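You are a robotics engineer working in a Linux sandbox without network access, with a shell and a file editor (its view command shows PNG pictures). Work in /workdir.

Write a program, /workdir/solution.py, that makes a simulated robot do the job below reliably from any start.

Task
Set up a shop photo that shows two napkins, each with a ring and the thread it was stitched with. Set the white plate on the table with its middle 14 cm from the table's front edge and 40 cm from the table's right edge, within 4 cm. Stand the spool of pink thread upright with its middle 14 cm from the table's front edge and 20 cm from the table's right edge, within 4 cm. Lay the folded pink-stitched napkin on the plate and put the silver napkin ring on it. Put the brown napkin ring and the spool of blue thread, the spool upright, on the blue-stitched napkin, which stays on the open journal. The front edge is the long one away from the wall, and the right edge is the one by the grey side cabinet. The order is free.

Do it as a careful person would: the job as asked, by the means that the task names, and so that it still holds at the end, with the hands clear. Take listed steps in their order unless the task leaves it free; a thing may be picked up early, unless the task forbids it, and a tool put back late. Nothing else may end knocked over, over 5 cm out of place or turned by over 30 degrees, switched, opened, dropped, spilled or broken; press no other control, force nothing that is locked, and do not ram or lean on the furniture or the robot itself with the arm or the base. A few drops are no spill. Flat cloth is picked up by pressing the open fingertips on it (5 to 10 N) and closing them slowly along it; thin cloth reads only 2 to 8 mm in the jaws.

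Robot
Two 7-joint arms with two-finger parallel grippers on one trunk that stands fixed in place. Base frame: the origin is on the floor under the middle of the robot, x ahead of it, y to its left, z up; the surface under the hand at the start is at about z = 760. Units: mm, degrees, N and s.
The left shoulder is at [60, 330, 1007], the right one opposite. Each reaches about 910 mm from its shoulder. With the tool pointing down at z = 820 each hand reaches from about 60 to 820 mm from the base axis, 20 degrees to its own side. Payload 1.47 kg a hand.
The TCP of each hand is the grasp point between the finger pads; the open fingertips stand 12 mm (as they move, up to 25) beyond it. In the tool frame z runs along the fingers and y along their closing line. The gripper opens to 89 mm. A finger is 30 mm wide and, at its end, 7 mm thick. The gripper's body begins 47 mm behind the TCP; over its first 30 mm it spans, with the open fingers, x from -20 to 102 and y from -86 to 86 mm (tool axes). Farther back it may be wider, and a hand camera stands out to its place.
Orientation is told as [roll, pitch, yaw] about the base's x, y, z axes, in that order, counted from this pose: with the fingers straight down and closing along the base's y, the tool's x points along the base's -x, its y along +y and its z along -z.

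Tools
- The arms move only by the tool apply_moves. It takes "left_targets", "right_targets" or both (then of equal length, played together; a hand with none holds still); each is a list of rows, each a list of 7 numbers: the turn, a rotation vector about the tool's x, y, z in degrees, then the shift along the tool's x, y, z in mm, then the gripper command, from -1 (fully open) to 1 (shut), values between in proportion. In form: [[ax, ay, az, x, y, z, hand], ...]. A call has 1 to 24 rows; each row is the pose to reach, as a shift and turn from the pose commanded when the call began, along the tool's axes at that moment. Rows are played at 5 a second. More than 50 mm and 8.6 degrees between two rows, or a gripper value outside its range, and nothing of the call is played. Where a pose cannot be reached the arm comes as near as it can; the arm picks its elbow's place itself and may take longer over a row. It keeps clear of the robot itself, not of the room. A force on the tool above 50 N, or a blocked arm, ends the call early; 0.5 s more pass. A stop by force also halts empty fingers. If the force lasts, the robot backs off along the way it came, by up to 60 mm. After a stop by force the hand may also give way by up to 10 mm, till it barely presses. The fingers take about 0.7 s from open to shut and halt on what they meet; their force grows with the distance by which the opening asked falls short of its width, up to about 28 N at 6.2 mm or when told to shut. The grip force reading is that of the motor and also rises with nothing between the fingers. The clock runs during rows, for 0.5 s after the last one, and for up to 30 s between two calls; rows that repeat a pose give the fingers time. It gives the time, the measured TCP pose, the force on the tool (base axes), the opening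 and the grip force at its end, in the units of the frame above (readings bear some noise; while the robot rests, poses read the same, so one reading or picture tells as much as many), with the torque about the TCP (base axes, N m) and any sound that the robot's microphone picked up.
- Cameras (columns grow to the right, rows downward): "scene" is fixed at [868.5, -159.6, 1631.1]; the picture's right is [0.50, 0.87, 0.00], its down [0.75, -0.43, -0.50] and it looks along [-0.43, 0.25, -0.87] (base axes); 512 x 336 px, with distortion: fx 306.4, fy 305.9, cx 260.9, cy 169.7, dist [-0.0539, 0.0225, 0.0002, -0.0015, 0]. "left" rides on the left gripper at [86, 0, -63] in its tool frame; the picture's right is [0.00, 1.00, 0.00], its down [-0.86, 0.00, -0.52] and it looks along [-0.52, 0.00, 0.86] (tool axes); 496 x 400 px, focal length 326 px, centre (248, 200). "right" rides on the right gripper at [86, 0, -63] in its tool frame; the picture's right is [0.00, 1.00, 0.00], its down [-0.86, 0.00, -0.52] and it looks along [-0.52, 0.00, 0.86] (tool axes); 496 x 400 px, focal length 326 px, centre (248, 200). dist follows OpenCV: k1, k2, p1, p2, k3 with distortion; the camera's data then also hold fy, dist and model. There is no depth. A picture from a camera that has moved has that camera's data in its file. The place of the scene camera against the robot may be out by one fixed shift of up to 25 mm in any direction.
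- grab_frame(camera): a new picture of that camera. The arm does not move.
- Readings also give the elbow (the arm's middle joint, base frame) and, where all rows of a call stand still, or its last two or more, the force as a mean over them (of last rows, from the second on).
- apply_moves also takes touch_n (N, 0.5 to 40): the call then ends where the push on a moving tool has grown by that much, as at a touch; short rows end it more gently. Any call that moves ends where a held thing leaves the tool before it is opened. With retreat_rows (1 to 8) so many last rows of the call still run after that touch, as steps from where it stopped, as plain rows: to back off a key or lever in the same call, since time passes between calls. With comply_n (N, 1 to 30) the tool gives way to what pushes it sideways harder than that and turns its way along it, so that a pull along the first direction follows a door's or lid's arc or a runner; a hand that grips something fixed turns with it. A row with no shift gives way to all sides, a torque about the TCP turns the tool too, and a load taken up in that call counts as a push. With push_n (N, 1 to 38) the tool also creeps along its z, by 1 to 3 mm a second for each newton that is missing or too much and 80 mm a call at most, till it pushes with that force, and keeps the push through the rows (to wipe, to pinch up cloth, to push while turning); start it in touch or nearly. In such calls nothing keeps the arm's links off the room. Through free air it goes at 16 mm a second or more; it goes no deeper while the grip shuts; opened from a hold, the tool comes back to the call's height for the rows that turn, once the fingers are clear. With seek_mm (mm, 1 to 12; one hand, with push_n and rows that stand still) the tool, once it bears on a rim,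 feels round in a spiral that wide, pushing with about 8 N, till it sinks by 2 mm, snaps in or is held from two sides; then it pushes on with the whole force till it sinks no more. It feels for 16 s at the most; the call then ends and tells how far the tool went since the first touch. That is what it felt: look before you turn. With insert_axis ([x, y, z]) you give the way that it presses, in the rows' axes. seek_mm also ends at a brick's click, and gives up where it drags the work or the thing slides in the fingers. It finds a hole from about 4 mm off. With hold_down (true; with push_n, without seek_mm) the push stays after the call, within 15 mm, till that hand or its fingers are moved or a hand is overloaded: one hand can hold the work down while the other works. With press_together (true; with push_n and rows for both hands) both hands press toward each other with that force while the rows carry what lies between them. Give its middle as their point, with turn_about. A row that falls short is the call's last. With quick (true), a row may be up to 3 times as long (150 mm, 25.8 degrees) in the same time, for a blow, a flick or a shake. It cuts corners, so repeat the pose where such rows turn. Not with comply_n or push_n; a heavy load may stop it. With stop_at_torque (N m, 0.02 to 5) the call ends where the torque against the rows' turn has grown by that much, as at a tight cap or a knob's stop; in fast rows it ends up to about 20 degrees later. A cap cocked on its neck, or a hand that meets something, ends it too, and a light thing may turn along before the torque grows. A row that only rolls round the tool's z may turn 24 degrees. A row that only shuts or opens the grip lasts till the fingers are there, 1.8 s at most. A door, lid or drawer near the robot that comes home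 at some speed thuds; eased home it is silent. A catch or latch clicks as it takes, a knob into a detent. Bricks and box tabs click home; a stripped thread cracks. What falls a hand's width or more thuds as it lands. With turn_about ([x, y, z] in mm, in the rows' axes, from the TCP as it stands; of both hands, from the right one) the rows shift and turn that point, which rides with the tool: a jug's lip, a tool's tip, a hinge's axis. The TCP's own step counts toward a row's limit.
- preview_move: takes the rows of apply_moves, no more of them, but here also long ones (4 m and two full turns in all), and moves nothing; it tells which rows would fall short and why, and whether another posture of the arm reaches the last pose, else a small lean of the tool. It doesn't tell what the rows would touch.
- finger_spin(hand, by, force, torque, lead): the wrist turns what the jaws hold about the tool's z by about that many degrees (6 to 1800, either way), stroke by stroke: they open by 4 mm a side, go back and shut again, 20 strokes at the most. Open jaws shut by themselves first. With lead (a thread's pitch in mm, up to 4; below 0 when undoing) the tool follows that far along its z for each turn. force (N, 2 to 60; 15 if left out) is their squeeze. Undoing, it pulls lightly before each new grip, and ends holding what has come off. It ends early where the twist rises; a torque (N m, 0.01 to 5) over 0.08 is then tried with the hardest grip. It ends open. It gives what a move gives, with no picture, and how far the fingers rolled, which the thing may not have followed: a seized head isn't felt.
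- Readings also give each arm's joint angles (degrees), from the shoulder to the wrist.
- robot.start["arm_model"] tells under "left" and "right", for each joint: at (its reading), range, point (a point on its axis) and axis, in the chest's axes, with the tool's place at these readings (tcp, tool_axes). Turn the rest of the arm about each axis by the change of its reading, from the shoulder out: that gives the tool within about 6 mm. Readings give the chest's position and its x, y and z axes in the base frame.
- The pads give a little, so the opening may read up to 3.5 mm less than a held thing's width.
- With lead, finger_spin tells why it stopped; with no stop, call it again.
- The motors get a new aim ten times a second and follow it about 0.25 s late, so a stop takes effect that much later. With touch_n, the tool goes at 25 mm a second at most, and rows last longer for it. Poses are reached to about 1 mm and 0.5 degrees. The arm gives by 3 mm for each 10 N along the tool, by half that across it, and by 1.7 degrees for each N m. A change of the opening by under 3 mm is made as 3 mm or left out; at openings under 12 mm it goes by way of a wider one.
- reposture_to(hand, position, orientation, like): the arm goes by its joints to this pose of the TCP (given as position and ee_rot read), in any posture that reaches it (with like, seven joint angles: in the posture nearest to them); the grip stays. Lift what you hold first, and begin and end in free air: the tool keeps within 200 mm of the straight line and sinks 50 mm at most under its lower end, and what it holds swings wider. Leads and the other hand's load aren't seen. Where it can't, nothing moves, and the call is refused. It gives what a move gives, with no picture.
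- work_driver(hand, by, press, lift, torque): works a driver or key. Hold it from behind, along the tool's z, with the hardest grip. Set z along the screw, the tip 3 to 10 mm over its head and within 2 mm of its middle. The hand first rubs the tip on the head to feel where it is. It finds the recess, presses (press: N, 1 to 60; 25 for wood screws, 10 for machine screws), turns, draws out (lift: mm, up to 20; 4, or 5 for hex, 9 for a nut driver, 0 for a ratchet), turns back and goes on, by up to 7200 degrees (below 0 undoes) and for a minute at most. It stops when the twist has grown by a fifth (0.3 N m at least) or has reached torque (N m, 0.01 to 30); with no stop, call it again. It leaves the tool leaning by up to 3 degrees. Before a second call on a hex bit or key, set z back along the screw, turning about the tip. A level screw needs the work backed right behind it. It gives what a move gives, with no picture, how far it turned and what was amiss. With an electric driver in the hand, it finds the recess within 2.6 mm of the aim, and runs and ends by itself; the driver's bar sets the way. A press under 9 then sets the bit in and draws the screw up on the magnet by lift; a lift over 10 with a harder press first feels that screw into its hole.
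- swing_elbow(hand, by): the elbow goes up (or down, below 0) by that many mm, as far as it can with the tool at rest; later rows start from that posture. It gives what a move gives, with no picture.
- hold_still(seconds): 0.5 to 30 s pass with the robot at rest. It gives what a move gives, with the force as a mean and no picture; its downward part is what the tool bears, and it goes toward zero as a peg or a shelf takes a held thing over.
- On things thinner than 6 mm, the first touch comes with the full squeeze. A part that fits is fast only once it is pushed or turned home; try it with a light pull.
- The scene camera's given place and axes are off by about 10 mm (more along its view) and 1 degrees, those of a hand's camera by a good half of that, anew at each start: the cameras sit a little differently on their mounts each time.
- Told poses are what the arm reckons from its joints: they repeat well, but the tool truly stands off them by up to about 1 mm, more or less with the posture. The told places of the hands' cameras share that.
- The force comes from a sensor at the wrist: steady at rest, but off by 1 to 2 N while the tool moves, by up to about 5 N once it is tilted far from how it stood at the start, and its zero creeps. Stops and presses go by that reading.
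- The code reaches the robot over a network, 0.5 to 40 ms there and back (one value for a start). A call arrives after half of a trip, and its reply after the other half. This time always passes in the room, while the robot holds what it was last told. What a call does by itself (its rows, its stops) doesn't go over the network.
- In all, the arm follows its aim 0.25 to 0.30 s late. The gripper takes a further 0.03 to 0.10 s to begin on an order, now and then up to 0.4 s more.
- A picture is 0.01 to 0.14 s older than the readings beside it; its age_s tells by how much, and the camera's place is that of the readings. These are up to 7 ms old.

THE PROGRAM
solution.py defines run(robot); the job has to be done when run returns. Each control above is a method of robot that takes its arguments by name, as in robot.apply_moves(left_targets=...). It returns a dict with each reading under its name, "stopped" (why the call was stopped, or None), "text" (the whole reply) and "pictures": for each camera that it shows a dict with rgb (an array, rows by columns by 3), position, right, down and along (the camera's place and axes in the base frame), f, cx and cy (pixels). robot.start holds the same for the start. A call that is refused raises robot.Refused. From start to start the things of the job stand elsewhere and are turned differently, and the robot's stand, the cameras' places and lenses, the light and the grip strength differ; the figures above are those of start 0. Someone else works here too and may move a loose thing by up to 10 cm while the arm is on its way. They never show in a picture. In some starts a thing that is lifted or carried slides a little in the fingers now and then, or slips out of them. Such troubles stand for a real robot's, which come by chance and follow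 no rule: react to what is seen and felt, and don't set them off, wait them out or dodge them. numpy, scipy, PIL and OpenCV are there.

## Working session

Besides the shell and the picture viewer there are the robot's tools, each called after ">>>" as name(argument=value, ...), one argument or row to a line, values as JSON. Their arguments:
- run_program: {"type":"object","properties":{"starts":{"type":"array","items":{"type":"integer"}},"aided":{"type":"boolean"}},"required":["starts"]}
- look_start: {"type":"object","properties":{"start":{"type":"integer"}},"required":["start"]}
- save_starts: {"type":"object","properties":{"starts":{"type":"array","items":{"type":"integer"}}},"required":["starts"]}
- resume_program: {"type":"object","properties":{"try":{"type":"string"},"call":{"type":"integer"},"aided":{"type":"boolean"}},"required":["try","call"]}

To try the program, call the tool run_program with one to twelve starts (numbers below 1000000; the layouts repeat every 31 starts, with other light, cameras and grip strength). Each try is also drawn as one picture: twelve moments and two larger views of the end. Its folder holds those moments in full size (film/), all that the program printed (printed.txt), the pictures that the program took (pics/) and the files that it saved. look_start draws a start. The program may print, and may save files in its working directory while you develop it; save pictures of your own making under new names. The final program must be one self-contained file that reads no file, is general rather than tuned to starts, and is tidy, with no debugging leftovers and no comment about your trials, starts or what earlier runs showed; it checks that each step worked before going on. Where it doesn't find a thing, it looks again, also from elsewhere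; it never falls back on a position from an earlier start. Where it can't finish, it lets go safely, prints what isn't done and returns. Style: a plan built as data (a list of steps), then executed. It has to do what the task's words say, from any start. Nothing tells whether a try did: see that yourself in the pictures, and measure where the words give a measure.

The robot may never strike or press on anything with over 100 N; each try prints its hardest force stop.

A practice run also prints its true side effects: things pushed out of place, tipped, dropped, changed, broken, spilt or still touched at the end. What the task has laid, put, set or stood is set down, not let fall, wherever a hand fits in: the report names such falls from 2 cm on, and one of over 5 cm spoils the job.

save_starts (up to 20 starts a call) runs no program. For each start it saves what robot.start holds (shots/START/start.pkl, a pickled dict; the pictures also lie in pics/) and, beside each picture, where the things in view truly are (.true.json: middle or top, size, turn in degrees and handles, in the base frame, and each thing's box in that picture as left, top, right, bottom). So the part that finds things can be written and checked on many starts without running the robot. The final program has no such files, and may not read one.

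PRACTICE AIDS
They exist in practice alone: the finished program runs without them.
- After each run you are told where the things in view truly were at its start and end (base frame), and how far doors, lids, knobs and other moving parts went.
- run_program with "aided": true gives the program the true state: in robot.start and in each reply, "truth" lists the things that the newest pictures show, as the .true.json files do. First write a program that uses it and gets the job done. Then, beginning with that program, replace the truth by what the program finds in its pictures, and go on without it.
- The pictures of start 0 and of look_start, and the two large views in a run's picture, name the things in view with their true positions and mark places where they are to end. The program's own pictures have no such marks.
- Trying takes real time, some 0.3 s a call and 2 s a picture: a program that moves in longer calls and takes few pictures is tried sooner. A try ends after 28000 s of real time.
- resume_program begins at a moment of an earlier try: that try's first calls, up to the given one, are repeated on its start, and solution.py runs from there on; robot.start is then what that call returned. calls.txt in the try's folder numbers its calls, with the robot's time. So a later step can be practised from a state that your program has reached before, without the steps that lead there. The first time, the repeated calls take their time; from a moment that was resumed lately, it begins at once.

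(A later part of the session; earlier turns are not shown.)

```bash
cd /workdir && ls && ls runs | tail -20 && cat build.sh && wc -l dev/*.py
```

```text
build.sh
dev
dev_bak1
dv.py
ed.py
ev.py
fe.py
lg.sh
mont.py
nap.py
old
pics
runs
shots
show.py
solution.py
start0
t1.py
t10.py
t11.py
t2.py
t3.py
t4.py
t5.py
t6.py
t7.py
t8.py
t9.py
tab.py
v
011_start7
011_start9
013_start14
013_start15
013_start16
013_start17
013_start18
013_start19
024_start22
024_start23
024_start24
024_start25
028_start26
028_start27
029_start26
029_start28
029_start29
030_start26
030_start28
030_start29
#!/bin/bash
# ./build.sh        -> final program ; ./build.sh dev/spy.py [more] -> with harness
cd /workdir && cat dev/p0_head.py dev/p1a_view.py dev/p1b_find.py dev/p2_arm.py dev/p3_job.py "$@" > solution.py && python -c "import solution" && wc -l solution.py
  100 dev/collect.py
   18 dev/e1.py
   37 dev/e2.py
    7 dev/e3.py
   24 dev/e4.py
    8 dev/e5.py
   39 dev/lib0.py
   91 dev/p0_head.py
  204 dev/p1a_view.py
  211 dev/p1b_find.py
  178 dev/p2_arm.py
  529 dev/p3_job.py
   59 dev/spy.py
    8 dev/x1.py
   22 dev/x2.py
   32 dev/x3.py
   36 dev/x4.py
   32 dev/x5.py
    6 dev/x6.py
   32 dev/x7.py
 1673 total
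```

```bash
cd /workdir && cat dev/p0_head.py dev/p2_arm.py
```

```text
"""Set up the shop photo: two napkins, each with a ring and its spool of thread.

The job is the list PLAN at the end of this file. Each step is checked by sight, done, and
checked again. Lengths are in mm and angles in degrees, in the robot's base frame.
"""
from collections.abc import Callable
from contextlib import suppress
from dataclasses import dataclass, replace
from functools import cached_property, lru_cache, partial
from itertools import combinations, product

import cv2
import numpy as np
from scipy.optimize import least_squares
from scipy.spatial.transform import Rotation

TABLE_Z = 760.0
TRAVEL_Z = TABLE_Z + 135    # an empty hand at this height clears everything in the work area
CAMERA_LEAN = 31.0          # with the tool leaning this far, its camera looks straight down
BARE_STRIP = 240.0          # this far from the front edge, nothing covers the table
HOVER = 52.0                # how far above its grip a hand stops for a last look
NAPKIN_LIFT = 115.0         # a napkin held by its middle this high hangs free
FULL_OPENING = 89.0
JAW_PLAY = 10.0             # room on each side of a thing as the fingers go round it
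ATTEMPTS, ROUNDS = 6, 3     # at one step, and through the whole plan
BROWN, PINK, BLUE, TEAL = 10, 48, 175, 205    # hues, as `chroma` counts them


class Setback(Exception):
    """A step did not go as meant; it may be tried again."""


class Lost(Setback):
    """A thing is nowhere to be seen."""


# ---------------------------------------------------------------- geometry

def norm(vector):
    return float(np.linalg.norm(vector))


def direction(angle):
    """Unit vector(s) in the table's plane."""
    return np.stack([np.cos(np.radians(angle)), np.sin(np.radians(angle))], axis=-1)


def bearing(vector):
    return float(np.degrees(np.arctan2(vector[1], vector[0])))


def wrap(angle, period=360.0):
    return (angle + period / 2) % period - period / 2


def at_height(xy, z):
    xy = np.asarray(xy, float)[..., :2]
    return np.concatenate([xy, np.broadcast_to(z, xy.shape[:-1])[..., None]], axis=-1)


def circle(centre, radius):
    return centre + at_height(radius * direction(np.arange(0, 360, 7.5)), 0)


def distance_to_segment(point, start, end):
    span = end - start
    share = np.clip((point - start) @ span / max(span @ span, 1e-9), 0, 1)
    return norm(point - start - share * span)


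POINTING_DOWN = np.diag([-1.0, 1.0, -1.0])


def attitude(heading, lean):
    """Tool axes with the fingers leaning out toward `heading` and the camera on that side."""
    turn = Rotation.from_euler("ZYZ", [heading, -lean, 180], degrees=True)
    return turn.as_matrix() @ POINTING_DOWN


def fingertip_length(opening):
    """How far the fingertips stand beyond the TCP at this opening."""
    return float(np.interp(opening, [22, 44, 67, 78, 89], [25, 23.4, 19.2, 16, 12]))


def gripping(thing, foot, heading, lean):
    """The pose at which the fingers cover the upper two thirds of a thing that stands at `foot`."""
    axes, (cos, sin) = attitude(heading, lean), direction(abs(lean))
    pad = foot + [0, 0, thing.height / 3 + 9 * cos + 15 * sin]
    return pad - (fingertip_length(thing.width) - 9) * axes[:, 2], axes


# ---------------------------------------------------------------- the arms

class Arm:
    """One arm with its gripper and its camera."""

    CAMERA_MOUNT = np.array([86.0, 0.0, -63.0])
    WORK_POSTURE = [-95, 75, 130, 140, -75, 85, 50]    # elbow out, shoulder joint mid-range

    def __init__(self, robot, side):
        self.robot, self.side, self.readings = robot, side, robot.start
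        self.opening, self.camera, self.stuck = FULL_OPENING, Camera(), False
        self.sign = 1 if side == "left" else -1
        model = robot.start["arm_model"][side]
        joints = np.array(model["point"])
        self.shoulder = joints[0] + robot.start["chest position"]
        self.stretch = norm(joints[3] - joints[0]) + norm(joints[4] - joints[3])
        hand, axis = np.array(model["tcp"]) - joints[4], np.array(model["axis"][6])
        self.hand_length, self.wrist_offset = abs(hand @ axis), norm(np.cross(hand, axis))

    def read(self, name):
        return np.array(self.readings[f"{self.side}_{name}"], float)

    @property
    def position(self):
        return self.read("position")

    @property
    def axes(self):
        turn = Rotation.from_euler("xyz", self.read("ee_rot"), degrees=True)
        return turn.as_matrix() @ POINTING_DOWN

    @property
    def width(self):
        return float(self.read("gripper_width"))

    @property
    def upward_force(self):
        return float(self.read("ft_force")[2])

    def outward(self, xy):
        """The heading that points from the shoulder to this place."""
        return bearing(np.asarray(xy)[:2] - self.shoulder[:2])

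    def reaches(self, position, axes, spare=10.0):
        """Whether the arm is neither stretched, folded up nor on its twin's side at this pose."""
        if self.sign * position[1] < -300:
            return False
        to_wrist = position - self.hand_length * axes[:, 2] - self.shoulder
        along = to_wrist @ axes[:, 2]
        across = norm(to_wrist - along * axes[:, 2])
        needed = np.hypot(along, across - self.wrist_offset)
        return 165 < needed < self.stretch - spare and norm(to_wrist[:2]) > 165

    def targets(self, poses):
        """The argument that asks the robot for these (position, axes, opening) rows."""
        origin, axes = self.position, self.axes
        rows = [[*Rotation.from_matrix(axes.T @ turned).as_rotvec(degrees=True),
                 *(axes.T @ (position - origin)), 1 - 2 * opening / FULL_OPENING]
                for position, turned, opening in poses]
        return {f"{self.side}_targets": np.array(rows).tolist()}

    def can_follow(self, route):
        """Whether the robot itself says that it can go through these (position, axes) poses."""
        reply = self.robot.preview_move(**self.targets([(*pose, self.opening) for pose in route]))
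        return "fall short" not in reply["text"]

    def play(self, poses, **options):
        """Play (position, axes, opening) rows in one call; tell whether it was stopped early."""
        try:
            self.readings = self.robot.apply_moves(**self.targets(poses), **options)
        except self.robot.Refused:    # a call may be broken off half way
            self.readings = self.robot.hold_still(seconds=0.5)
            raise
        self.opening = poses[-1][2]
        return self.readings["stopped"] is not None

    def line(self, position, axes=None, opening=None, step=45.0, **options):
        """Go along a straight line, `step` mm a row; tell whether that was stopped early."""
        opening = self.opening if opening is None else opening
        axes = self.axes if axes is None else axes
        origin, start = self.position, self.axes
        turn = Rotation.from_matrix(start.T @ axes).as_rotvec()
        count = int(max(norm(position - origin) / step, np.degrees(norm(turn)) / 7.5)) + 1
        poses = [(origin + share * (position - origin),
                  start @ Rotation.from_rotvec(share * turn).as_matrix(), opening)
                 for share in np.arange(1, count + 1) / count]
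        for first in range(0, count, 23):
            part = poses[first:first + 23]
            if self.play(part + part[-1:], **options):
                return True
        return False

    def go(self, position, axes=None, opening=None, step=45.0, **options):
        """Go along a straight line that should be free, and check that the hand got there."""
        for _ in range(2):
            if self.line(position, axes, opening, step, **options):
                raise Setback(f"the {self.side} hand was {self.readings['stopped'].split(';')[0]}")
            if norm(self.position - position) < 3:
                return
        if norm(self.position - position) > 8:
            self.stuck = True
            raise Setback(f"the {self.side} hand fell short of its aim")

    def rise(self, z=TRAVEL_Z):
        if self.position[2] < z - 3:
            self.go(at_height(self.position, z), step=30)

    def travel(self, position, axes, opening=None):
        """Take the empty hand to a pose, over the top of everything on the way."""
        if norm((position - self.position)[:2]) > 25:
            self.rise()
            if position[2] < TRAVEL_Z:
                self.go(at_height(position, TRAVEL_Z), axes, opening)
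        self.go(position, axes, opening)

    def lower_until_borne(self, expected_z, beyond=35.0):
        """Lower the hand till something bears its load, but only so far beyond where that is due."""
        aim, axes, unloaded = at_height(self.position, expected_z + 7), self.axes, self.upward_force
        if self.position[2] > aim[2]:
            self.line(aim, axes, step=3, touch_n=2.5)
        aim[2] = self.position[2]
        while self.upward_force < unloaded + 0.8 and aim[2] > expected_z - beyond:
            aim[2] -= 1.2
            if self.play([(aim, axes, self.opening)] * 2) or self.position[2] > aim[2] + 6:
                break

    def set_opening(self, opening, rows=1, **options):
        """Move the fingers, evenly over so many rows, with the tool at rest."""
        ramp = [*np.linspace(self.opening, opening, rows + 1)[1:], opening]
        return self.play([(self.position, self.axes, width) for width in ramp], **options)

    def straddle(self, position, axes):
        """Go to a pose, then down till the open fingertips are just clear of what lies below."""
        if not self.line(position, axes, step=5, touch_n=3):
            self.line(at_height(position, TABLE_Z + 15), axes, step=3, touch_n=2.5)
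        self.go(self.position + [0, 0, 4], axes)

    def stroke(self, opening, force):
        """Press the fingertips on the cloth below and move them slowly along it."""
        if not self.line(at_height(self.position, TABLE_Z + 5), step=4, touch_n=2.5):
            raise Setback(f"the {self.side} hand touched no cloth")
        self.set_opening(self.opening, rows=3, push_n=force)
        self.set_opening(opening, rows=int(abs(opening - self.opening) / 5) + 1, push_n=force)

    def unfold(self):
        """Take the working posture, with the hand ahead of its own shoulder."""
        with suppress(Setback):
            self.rise()
        position = self.shoulder + [420, 0, 45]
        turn = Rotation.from_matrix(attitude(0, CAMERA_LEAN) @ POINTING_DOWN.T)
        self.readings = self.robot.reposture_to(
            hand=self.side, position=position.tolist(),
            orientation=turn.as_euler("xyz", degrees=True).tolist(), like=self.WORK_POSTURE)
        self.stuck = False

    def park(self):
        """Wait at the side, out of the other arm's way."""
        position = self.shoulder + at_height(380 * direction(self.sign * 55), 0)
        if norm(self.position - position) > 20:
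            self.travel(position, attitude(self.outward(position), 20))

    def picture(self):
        tip = fingertip_length(self.width)
        finger = np.array([(x, self.width / 2 + y, z) for x in (-15, 15)
                           for z, thickness in ((tip, 7), (tip - 35, 14), (-47, 30))
                           for y in (0, thickness)])
        fingers = [self.position + (finger * [1, side, 1]) @ self.axes.T for side in (1, -1)]
        frame = self.robot.grab_frame(camera=self.side)
        return View(frame["pictures"][self.side], self.camera, fingers)

    def viewpoint(self, target, distance, lean=CAMERA_LEAN, swing=0.0):
        """The pose at which the camera looks straight at `target` from this distance."""
        heading = self.outward(target) + swing
        axes = attitude(heading, lean)
        sight = attitude(heading, lean - CAMERA_LEAN)[:, 2]
        return target - distance * sight - axes @ self.CAMERA_MOUNT, axes
```

```bash
cd /workdir && cat dev/p3_job.py
```

```text
# ---------------------------------------------------------------- where things belong

@dataclass(frozen=True)
class OnTable:
    from_front: float
    from_right: float
    host, tolerance = None, 18.0

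    def spot(self, job):
        return at_height(job.table.point(self.from_front, self.from_right), TABLE_Z)

    def __str__(self):
        return f"{self.from_front} mm from the front edge and {self.from_right} mm from the right one"


@dataclass(frozen=True)
class On:
    host: Plate | Napkin
    aside: float = 0.0    # from a napkin's middle, to the left of its stitched corner
    tolerance: float = 30.0

    def spot(self, job):
        host = job.known[self.host]
        return host.foot + at_height(self.aside * direction(host.heading + 90), self.host.surface)

    def __str__(self):
        return f"on {self.host.name}"


@dataclass(frozen=True)
class Step:
    skill: Callable
    thing: Ring | Spool | Plate | Napkin
    place: OnTable | On

    def __str__(self):
        return f"{self.thing.name} {self.place}"


# ---------------------------------------------------------------- the work

class Job:
    """Both arms, what they have seen, and the skills that the steps of a plan call on."""

    SURVEY = {    # first looks: x and y aimed at, the camera's distance, the tool's lean and swing
        "left": [(400, 400, 430, 25, 0), (700, 30, 380, 35, 0), (560, -30, 280, 25, 45),
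                 (580, -60, 260, 5, 0), (620, -70, 280, 25, -40), (620, -100, 240, 48, 0)],
        "right": [(640, -60, 380, 31, 0), (560, -100, 260, 25, 50), (600, -40, 260, 5, 0),
                  (660, -100, 280, 25, -50), (620, -30, 230, 48, 0), (360, -110, 430, 22, -20)],
    }

    SWINGS = np.array([0, 15, -15, 30, -30, 45, -45, 60, -60, 80, -80])    # off the arm's direction
    LEANS = (0, 10, 20, 28, 36, 44, 52)
    TILTING_SWING = -20    # at which the wrist is freest to tilt

    def __init__(self, robot, things):
        self.robot, self.things = robot, things
        self.arms = [Arm(robot, "left"), Arm(robot, "right")]
        self.at_work = None    # the arm that is over the table
        self.table = None
        self.known = {}        # the latest sighting of each thing
        self.failed = []       # (thing, tool axes) of approaches that met something

    def use(self, arm):
        for other in self.arms:
            if other is not arm:
                other.park()
        self.at_work = arm

    def choose(self, options):
        """The arm and route of the cheapest (cost, arm, route) option that is in reach, or None."""
        options = [(cost, arm, route) for cost, arm, route in options
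                   if route and all(arm.reaches(*pose) for pose in route)]
        for _, arm, route in sorted(options, key=lambda option: option[0])[:12]:
            self.use(arm)
            if arm.can_follow(route):
                return arm, route
        return None

    # ---- looking

    def survey(self):
        """Look the table over, to learn how the cameras sit, where the edges run and what is where."""
        views = {arm: [] for arm in self.arms}
        for arm in self.arms:
            arm.unfold()
        for shift in ([0, 0, TABLE_Z], [60, -80, TABLE_Z], [-60, 80, TABLE_Z]):
            for arm in self.arms:
                for x, y, *stance in self.SURVEY[arm.side]:
                    pose = arm.viewpoint(np.add([x, y, 0], shift), *stance)
                    if self.choose([(0, arm, [pose])]):
                        arm.travel(*pose)
                        views[arm].append(arm.picture())
            agreeing = [arm.camera.calibrate(views[arm]) for arm in self.arms]
            self.table = Table.find(sum(views.values(), []))
            if self.table and min(agreeing) > 100:
                break
        if not self.table:
            raise Setback("the table's edges were not found")
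        for thing in self.things:
            found = [seen for view in sum(views.values(), []) if (seen := self.find(thing, view))]
            if found:
                middle = np.median([seen.xy for seen in found], axis=0)
                self.known[thing] = min(found, key=lambda seen: norm(seen.xy - middle))

    def note(self, view, things):
        """Note those of the things that the view shows to have been moved a little."""
        for thing in things:
            seen, before = self.find(thing, view), self.known.get(thing)
            if seen and (not before or 20 < norm(seen.xy - before.xy) < 130):
                self.known[thing] = seen

    def others(self, thing, kinds=(Ring, Spool)):
        return [(other, seen) for other, seen in self.known.items()
                if other != thing and isinstance(other, kinds)]

    def find(self, thing, view):
        """Sight a thing on the table, and put it at the height of what it is known to stand on."""
        seen = thing.find(view)
        if not seen or min(self.table.distances(seen.xy)) < 0:
            return None
        if any(norm(seen.xy - twin.xy) < 22 for _, twin in self.others(thing, type(thing))):
            return None
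        bare = self.table.distances(seen.xy)[0] < BARE_STRIP
        ground = max((under.foot[2] + host.surface
                      for host, under in self.others(thing, (Plate, Napkin))
                      if host.width > thing.width and norm(under.xy - seen.xy) < 62),
                     default=TABLE_Z if bare else seen.foot[2])
        height = thing.width / 2 if seen.fallen else thing.height
        top = view.slide(seen.foot + [0, 0, height], ground + height)
        return replace(seen, foot=at_height(top, ground))

    def look(self, arm, thing):
        """Look for a thing from where the hand is."""
        view = arm.picture()
        self.note(view, [other for other in self.things if other != thing])
        seen = self.find(thing, view)
        if seen:
            self.known[thing] = seen
        return seen

    def look_down(self, thing, aim, distance, slant=0):
        """Look for a thing from above a point, with the arm that does so most easily."""
        target, slant = aim + [0, 0, thing.height], max(slant, thing.slant)
        choice = self.choose([(abs(abs(lean - CAMERA_LEAN) - slant) + 12 * (arm is not self.at_work),
                               arm, [arm.viewpoint(target, distance, lean)])
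                              for arm in self.arms for lean in (0, 12, 22, CAMERA_LEAN, 40, 48, 60)])
        if not choice:
            return None
        arm, (pose,) = choice
        arm.travel(*pose, FULL_OPENING)
        return self.look(arm, thing)

    def locate(self, thing):
        """Sight a thing afresh from close above: where it was last, round there, or anywhere."""
        close, looks = 190 + 0.7 * thing.width, []
        if thing in self.known:
            last = self.known[thing].foot
            looks += [(last, close), (last, 350), (last, close, 28)]
            looks += [(last + at_height(110 * direction(angle), 0), 280) for angle in (0, 90, 180, 270)]
        looks += [(at_height(self.table.point(from_front, from_right), TABLE_Z), 330)
                  for from_right in (100, 320, 540, 760) for from_front in (110, 330, 550)]
        for count, look in enumerate(looks):
            seen = self.look_down(thing, *look)
            if seen and (count > 0 or norm(seen.xy - look[0][:2]) > 40):
                seen = self.look_down(thing, seen.foot, close) or seen
            if seen:
                return seen
        self.known.pop(thing, None)
        raise Lost(f"{thing.name} was not found")

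    def confirm(self, arm, thing, leeway):
        """Check, with the hand about to take hold, that a thing is where it was and at rest."""
        for allowed in (leeway, 4):
            before, seen = self.known[thing], self.look(arm, thing)
            if not seen:
                self.failed.append((thing, arm.axes))
            if not seen or norm(seen.xy - before.xy) > allowed:
                raise Setback(f"{thing.name} is not seen where it was")
        return seen

    # ---- rings and spools

    def hold(self, arm, thing, foot, lean, headings=None):
        """(Cost, [pose above, pose]) of the best way to hold a thing that stands at `foot`."""
        (cos, sin), options = direction(lean), [(np.inf, [])]
        for heading in headings or arm.outward(foot) + self.SWINGS:
            position, axes = gripping(thing, foot, heading, lean)
            ahead, across = direction([heading, heading + 90])
            route = [(position - HOVER / cos * axes[:, 2], axes), (position, axes)]
            swing = abs(wrap(heading - arm.outward(foot)))
            cost = swing / 2 + 60 * sum(
                failed == thing and norm(tried - axes) < 0.6 for failed, tried in self.failed)
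            for (other, seen), side in product(self.others(thing, (Ring, Spool, Plate)), (1, -1)):
                if norm(seen.xy - foot[:2]) > other.width / 2:
                    finger = foot[:2] + side * (thing.width / 2 + JAW_PLAY + 4) * across
                    room = distance_to_segment(
                        seen.xy, finger + 14 * ahead, finger - (12 + 35 * sin / cos) * ahead)
                    cost += 8 * max(0, other.width / 2 + 13 - room)
            if swing < 100 and all(arm.reaches(*pose) for pose in route):
                options.append((cost, route))
        return min(options, key=lambda option: option[0])

    def option(self, arm, take, put, lean):
        """The (cost, arm, route) that joins two holds; far things ask for a leaning tool."""
        if not take[1] or not put[1]:
            return np.inf, arm, []
        route = take[1] + put[1]
        best_lean = np.interp(self.table.distances(route[1][0])[0], [400, 550], [0, 44])
        reach = max(norm((position - arm.shoulder)[:2]) for position, _ in route[1::2])
        return take[0] + put[0] + abs(lean - best_lean) + reach / 20, arm, route

    def plan_carry(self, thing, spot):
        """An arm, and its poses at both ends, for taking an upright thing to a spot."""
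        ends = (self.known[thing].foot, spot)
        return self.choose([self.option(arm, *(self.hold(arm, thing, end, lean) for end in ends), lean)
                            for arm, lean in product(self.arms, self.LEANS)])

    def free_place(self, thing, near, is_needed=lambda xy: False):
        """A place on the bare front strip of the table with room for the fingers all round."""
        places = []
        for place in (OnTable(*at) for at in product(range(60, 230, 20), range(60, 800, 20))):
            xy = place.spot(self)[:2]
            if not is_needed(xy) and all(norm(xy - seen.xy) > 0.7 * other.width + 55
                                         for other, seen in self.others(thing, object)):
                places.append((norm(xy - near), place))
        if not places:
            raise Setback(f"there is no free place for {thing.name}")
        return min(places, key=lambda option: option[0])[1]

    def make_room(self, thing, is_needed):
        """Set aside the rings and spools that stand where room is needed; tell if there were any."""
        in_the_way = [other for other, seen in self.others(thing) if is_needed(seen.xy)]
        for other in in_the_way:
            seen = self.locate(other)
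            if is_needed(seen.xy):
                self.stand(other, self.free_place(other, seen.xy, is_needed))
        return bool(in_the_way)

    def stand(self, thing, place):
        """Pick up a ring or a spool and stand it at its place."""
        if self.known[thing].fallen:
            self.upend(thing, *self.fetch(thing))
            return
        spot = place.spot(self)
        for other, seen in self.others(thing, Plate):
            if not place.host and norm(seen.xy - spot[:2]) < (other.width + thing.width) / 2 + 10:
                raise Setback(f"{other.name} is in the way")
        self.make_room(thing, lambda xy: norm(xy - spot[:2]) < thing.width / 2 + 28)
        choice = self.plan_carry(thing, spot)
        if not choice:    # no arm reaches both ends: hand it over by way of the table
            place = self.free_place(thing, near=[self.table.point(220, 0)[0], 0])
            choice = self.plan_carry(thing, place.spot(self))
        if not choice:
            raise Setback(f"{thing.name} is out of reach")
        arm, ((above, _), (position, axes), _, arrival) = choice
        planned = self.known[thing]
        arm.travel(above, axes, thing.width + 2 * JAW_PLAY)
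        shift = self.confirm(arm, thing, leeway=10).foot - planned.foot
        arm.go(above + shift, axes)
        if arm.line(position + shift, axes, step=5, touch_n=3):
            arm.go(arm.position - 2 * axes[:, 2], axes)
        short = norm(position + shift - arm.position)
        if short > 0.33 * thing.height:
            self.failed.append((thing, axes))
            arm.go(above + shift, axes, step=15)
            raise Setback(f"the fingers met something beside {thing.name}")
        self.carry(arm, thing, place, (arrival[0] - short * arrival[1][:, 2], arrival[1]))

    def carry(self, arm, thing, place, arrival):
        """Shut the fingers on a thing, bring the hand to the pose `arrival` and set it down."""
        position, axes = arrival
        seen, spot = self.known[thing], place.spot(self)
        grip_height, widest = position[2] - spot[2], thing.height if seen.fallen else thing.width
        try:
            arm.set_opening(thing.width - 4, rows=3)
            arm.set_opening(0)
            if not thing.width - 7 < arm.width < widest + 5:
                self.failed.append((thing, arm.axes))
                raise Setback(f"the fingers missed {thing.name}")
            z, along = grip_height + self.carrying_height(thing, spot), arm.axes[:, 2]
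            arm.go(arm.position + along * (z - arm.position[2]) / along[2], step=10)
            arm.go(at_height(position, z), axes, step=14)
            spot = self.follow(arm, place, spot)
            # a ring that is pressed on cloth shoves it about, so it is left on the cloth's loft
            beyond = -4 if place.host and isinstance(thing, Ring) else 35
            arm.lower_until_borne(spot[2] + grip_height, beyond)
        except (Setback, self.robot.Refused):
            if arm.width > thing.width / 2:
                arm.lower_until_borne(TABLE_Z + 25 + grip_height)
            raise
        finally:
            self.known[thing] = Sighting(at_height(arm.position + 15 * arm.axes[:, 2], spot[2]))
            arm.opening = max(arm.width - 4, 0)
            arm.set_opening(min(arm.width + 14, FULL_OPENING), rows=3)
            arm.go(arm.position - HOVER * arm.axes[:, 2], step=12)

    def carrying_height(self, thing, spot):
        """The lowest height for a carried thing's foot that clears what is on the way."""
        start = self.known[thing].foot
        tops = [TABLE_Z + self.table.clutter(point) for point in np.linspace(start, spot, 30)]
        for other, seen in self.others(thing, object):
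            room = distance_to_segment(seen.xy, start[:2], spot[:2]) - other.width / 2
            if room < thing.width / 2 + 22:
                tops.append(seen.foot[2] + other.height)
        return max(start[2] + 5, spot[2] + 5, *tops) + 14

    def follow(self, arm, place, spot):
        """With the load held over its place, look at that again; go after it if it has moved."""
        if place.host:
            self.note(arm.picture(), [place.host])
            shift = at_height(place.spot(self) - spot, 0)
            if norm(shift) > 10:
                if not arm.reaches(arm.position + shift, arm.axes):
                    raise Setback(f"{place.host.name} has moved out of reach")
                arm.go(arm.position + shift, step=14)
        return place.spot(self)

    # ---- a spool that has fallen over

    def fetch(self, spool):
        """Lay it where a hand has room to tilt, pointing away from the arm; return arm and place.

        It is taken by its ends or else by one flange, since a finger jams between the two.
        """
        seen, options, places = self.known[spool], [], {}
        for arm in self.arms:
            with suppress(Setback):
                near = self.table.point(130, max(self.table.distances(seen.xy)[1], 130))
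                places[arm] = self.free_place(spool, near, partial(self.is_cramped, arm, spool))
        for arm, lean, quarter, skew in product(places, self.LEANS, range(4), (0, -18, 18)):
            spot, heading, by_ends = places[arm].spot(self), seen.heading + 90 * quarter, quarter % 2
            over = at_height(seen.xy - (0 if by_ends else 12) * direction(heading), TABLE_Z + 18)
            cost, take = self.hold(arm, spool, over, lean, [heading + skew])
            _, put = self.hold(arm, spool, spot - [0, 0, 9], 0 if by_ends else lean,
                               [arm.outward(spot) + self.TILTING_SWING + 90 * by_ends])
            options.append(self.option(arm, (cost + abs(skew), take), (0, put), lean))
        choice = self.choose(options)
        if not choice:
            raise Setback(f"{spool.name} has fallen out of reach")
        arm, (above, (position, axes), _, arrival) = choice
        by_ends = abs(axes[:2, 1] @ direction(seen.heading)) > 0.7
        arm.travel(*above, (spool.height if by_ends else spool.width) + 3 * JAW_PLAY)
        arm.straddle(position, axes)
        self.carry(arm, spool, places[arm], arrival)
        return arm, places[arm]

    def is_cramped(self, arm, spool, xy):
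        """Whether a hand that tilts to and fro over this place might meet something."""
        ahead = direction(arm.outward(xy) + self.TILTING_SWING)
        room = [distance_to_segment(seen.xy, xy - 100 * ahead, xy + 100 * ahead) - other.width / 2
                for other, seen in self.others(spool, (Ring, Spool, Plate))]
        return (min(room, default=99) < 60 or self.table.clutter(xy + 130 * ahead) > 10
                or not 415 < norm(xy - arm.shoulder[:2]) < 530)

    def upend(self, spool, arm, place):
        """See which end is its top, take it by that flange and tilt the hand by a quarter turn."""
        arm.unfold()
        seen = self.locate(spool)
        if not seen.fallen:
            return
        heading = arm.outward(seen.xy) + self.TILTING_SWING
        seen = replace(seen, heading=heading + wrap(seen.heading - heading, 180))
        for end, first_lean, last_lean in ((1, -30, 58), (-1, 58, -30)):
            flange = seen.foot + at_height(11 * end * direction(seen.heading), 0)
            position, axes = gripping(spool, flange, seen.heading, first_lean)
            above, arrival = position + [0, 0, 45], gripping(spool, place.spot(self), heading, last_lean)
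            if not self.choose([(0, arm, [(above, axes), (position, axes), arrival])]):
                raise Setback(f"{spool.name} lies where the hand can't tilt")
            arm.travel(above, axes, spool.width + 2 * JAW_PLAY)
            if end < 0 or spool.shows_top(arm.picture(), seen):
                break
        arm.straddle(position, axes)
        self.carry(arm, spool, place, arrival)
        arm.unfold()

    # ---- the plate

    def slide(self, plate, place):
        """Push the plate to its place by its rim, cradled between the two fingers."""
        seen, spot, radius = self.known[plate], place.spot(self), plate.width / 2
        way = (spot - seen.foot) / norm(spot - seen.foot)
        rim = np.array([0, 0, plate.height + 11])
        start, end = seen.foot - (radius + 18) * way + rim, spot - (radius + 8.5) * way + rim

        def is_needed(xy):
            swept = distance_to_segment(xy, seen.xy + 15 * way[:2], spot[:2]) < radius + 33
            return norm(xy - seen.xy) > radius and (swept or norm(xy - start[:2]) < 72)

        if self.make_room(plate, is_needed):
            return
        above, options = start + [0, 0, HOVER + 20], []
        for arm, lean, turn in product(self.arms, (0, 10), (0, 180)):
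            heading = bearing(way) + turn
            swing = max(abs(wrap(heading - arm.outward(point))) for point in (start, end))
            route = [(point, attitude(heading, lean)) for point in (above, start, end)]
            options.append((swing + 3 * lean, arm, route))
        choice = self.choose(options)
        if not choice:
            raise Setback(f"{plate.name} is out of reach")
        arm, ((_, axes), _, _) = choice
        arm.travel(above, axes, 60)
        self.confirm(arm, plate, leeway=15)
        arm.go(start, axes, step=5, touch_n=3)
        arm.go(end, axes, step=5, touch_n=10)
        arm.go(end - 6 * way, axes)

    # ---- the napkin

    def lay(self, napkin, place):
        """Pinch the napkin up so that it stays folded, drape it at its place and smooth it."""
        seen, spot = self.known[napkin], place.spot(self)
        if self.make_room(napkin, lambda xy: distance_to_segment(xy, seen.xy, spot[:2]) < 105):
            return
        options, high = [], TABLE_Z + NAPKIN_LIFT
        for arm, turn in product(self.arms, (-90, 90)):
            heading, ends = seen.heading + turn, (seen.foot, spot)
            route = [(at_height(end, z), attitude(heading, 0))
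                     for end in ends for z in (high, TABLE_Z + 10)]
            reach = max(norm((end - arm.shoulder)[:2]) for end in ends)
            options.append((abs(wrap(heading - arm.outward(spot))) + reach / 2, arm, route))
        choice = self.choose(options)
        if not choice:
            raise Setback(f"{napkin.name} is out of reach")
        arm, ((_, axes), *_) = choice
        arm.travel(seen.foot + [0, 0, 72], axes, FULL_OPENING)
        seen = self.confirm(arm, napkin, leeway=15)
        loose = at_height(direction(seen.heading), 0)    # the layers end at the stitched corner
        arm.go(seen.foot + 13 * loose + [0, 0, 50], axes)
        try:
            arm.stroke(0, force=7)
            arm.go(at_height(arm.position, high), axes, step=8)
            if not 1.5 < arm.width < 12:
                raise Setback(f"the fingers missed {napkin.name}")
            arm.go(at_height(spot - 31 * loose, high), axes, step=14)
            spot = self.follow(arm, place, spot)
            arm.go(spot - 31 * loose + [0, 0, 92], axes, step=5)
            arm.go(spot + 5 * loose + [0, 0, 50], axes, step=4)
        finally:
            self.known[napkin] = replace(seen, foot=at_height(arm.position, spot[2]))
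            if 1.5 < arm.width < FULL_OPENING - 10:
                arm.opening = max(arm.width - 8, 0)
                arm.stroke(FULL_OPENING, force=5)
        arm.rise(spot[2] + 60)
        arm.go(spot + [0, 0, 50], axes, FULL_OPENING / 2, step=5)
        arm.stroke(FULL_OPENING, force=5)
        arm.rise()

    # ---- carrying out a plan

    def is_done(self, step):
        if step.place.host:
            self.locate(step.place.host)
        seen = self.locate(step.thing)
        return not seen.fallen and norm(seen.xy - step.place.spot(self)[:2]) < step.place.tolerance

    def see_to(self, step, attempts):
        """Work at a step until it is seen to be done; return (done, whether it took any work)."""
        for attempt in range(attempts + 1):
            try:
                if self.is_done(step):
                    return True, attempt > 0
                if attempt < attempts:
                    step.skill(self, step.thing, step.place)
            except (Setback, self.robot.Refused) as trouble:
                print(f"Setback with {step.thing.name}: {trouble}")
                self.withdraw()
                if isinstance(trouble, Lost):
                    break
        return False, True

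    def withdraw(self):
        """Lift both hands clear, and bring an arm that is stuck back into its working posture."""
        for arm in self.arms:
            with suppress(Setback, self.robot.Refused):
                arm.rise()
            if arm.stuck:
                with suppress(self.robot.Refused):
                    arm.unfold()

    def carry_out(self, plan):
        """Go through the plan until a whole round finds nothing to do; return the steps not done."""
        for attempts in [ATTEMPTS] * ROUNDS + [0]:    # the last round only looks
            undone, worked = [], False
            for step in plan:
                ready = all(earlier.thing != step.place.host for earlier in undone)
                done, took_work = self.see_to(step, attempts) if ready else (False, False)
                worked |= took_work
                if not done:
                    undone.append(step)
            if not worked:
                break
        return undone


# ---------------------------------------------------------------- the plan

PLATE = Plate("the white plate")
PINK_NAPKIN = Napkin("the pink-stitched napkin", PINK + 12, leeway=25, level=3)
BLUE_NAPKIN = Napkin("the blue-stitched napkin", BLUE, leeway=13, level=23)
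SILVER_RING, BROWN_RING = Ring("the silver ring", metal=True), Ring("the brown ring", metal=False)
PINK_SPOOL, BLUE_SPOOL = Spool("the pink spool", PINK), Spool("the blue spool", BLUE)
THINGS = [PLATE, PINK_NAPKIN, BLUE_NAPKIN, SILVER_RING, BROWN_RING, PINK_SPOOL, BLUE_SPOOL]

PLAN = [
    Step(Job.stand, BROWN_RING, On(BLUE_NAPKIN, aside=28, tolerance=17)),
    Step(Job.slide, PLATE, OnTable(from_front=140, from_right=400)),
    Step(Job.lay, PINK_NAPKIN, On(PLATE)),
    Step(Job.stand, SILVER_RING, On(PINK_NAPKIN)),
    Step(Job.stand, PINK_SPOOL, OnTable(from_front=140, from_right=200)),
    Step(Job.stand, BLUE_SPOOL, On(BLUE_NAPKIN, aside=-36, tolerance=17)),
]


def run(robot):
    job, undone = Job(robot, THINGS), PLAN
    try:
        job.survey()
        undone = job.carry_out(PLAN)
    except (Setback, robot.Refused) as trouble:
        print(f"Stopped: {trouble}")
    job.withdraw()
    for arm in job.arms:
        with suppress(Setback, robot.Refused):
            arm.park()
    for step in undone:
        print(f"Not done: {step}")
    if not undone:
        print("Everything is in its place.")
```

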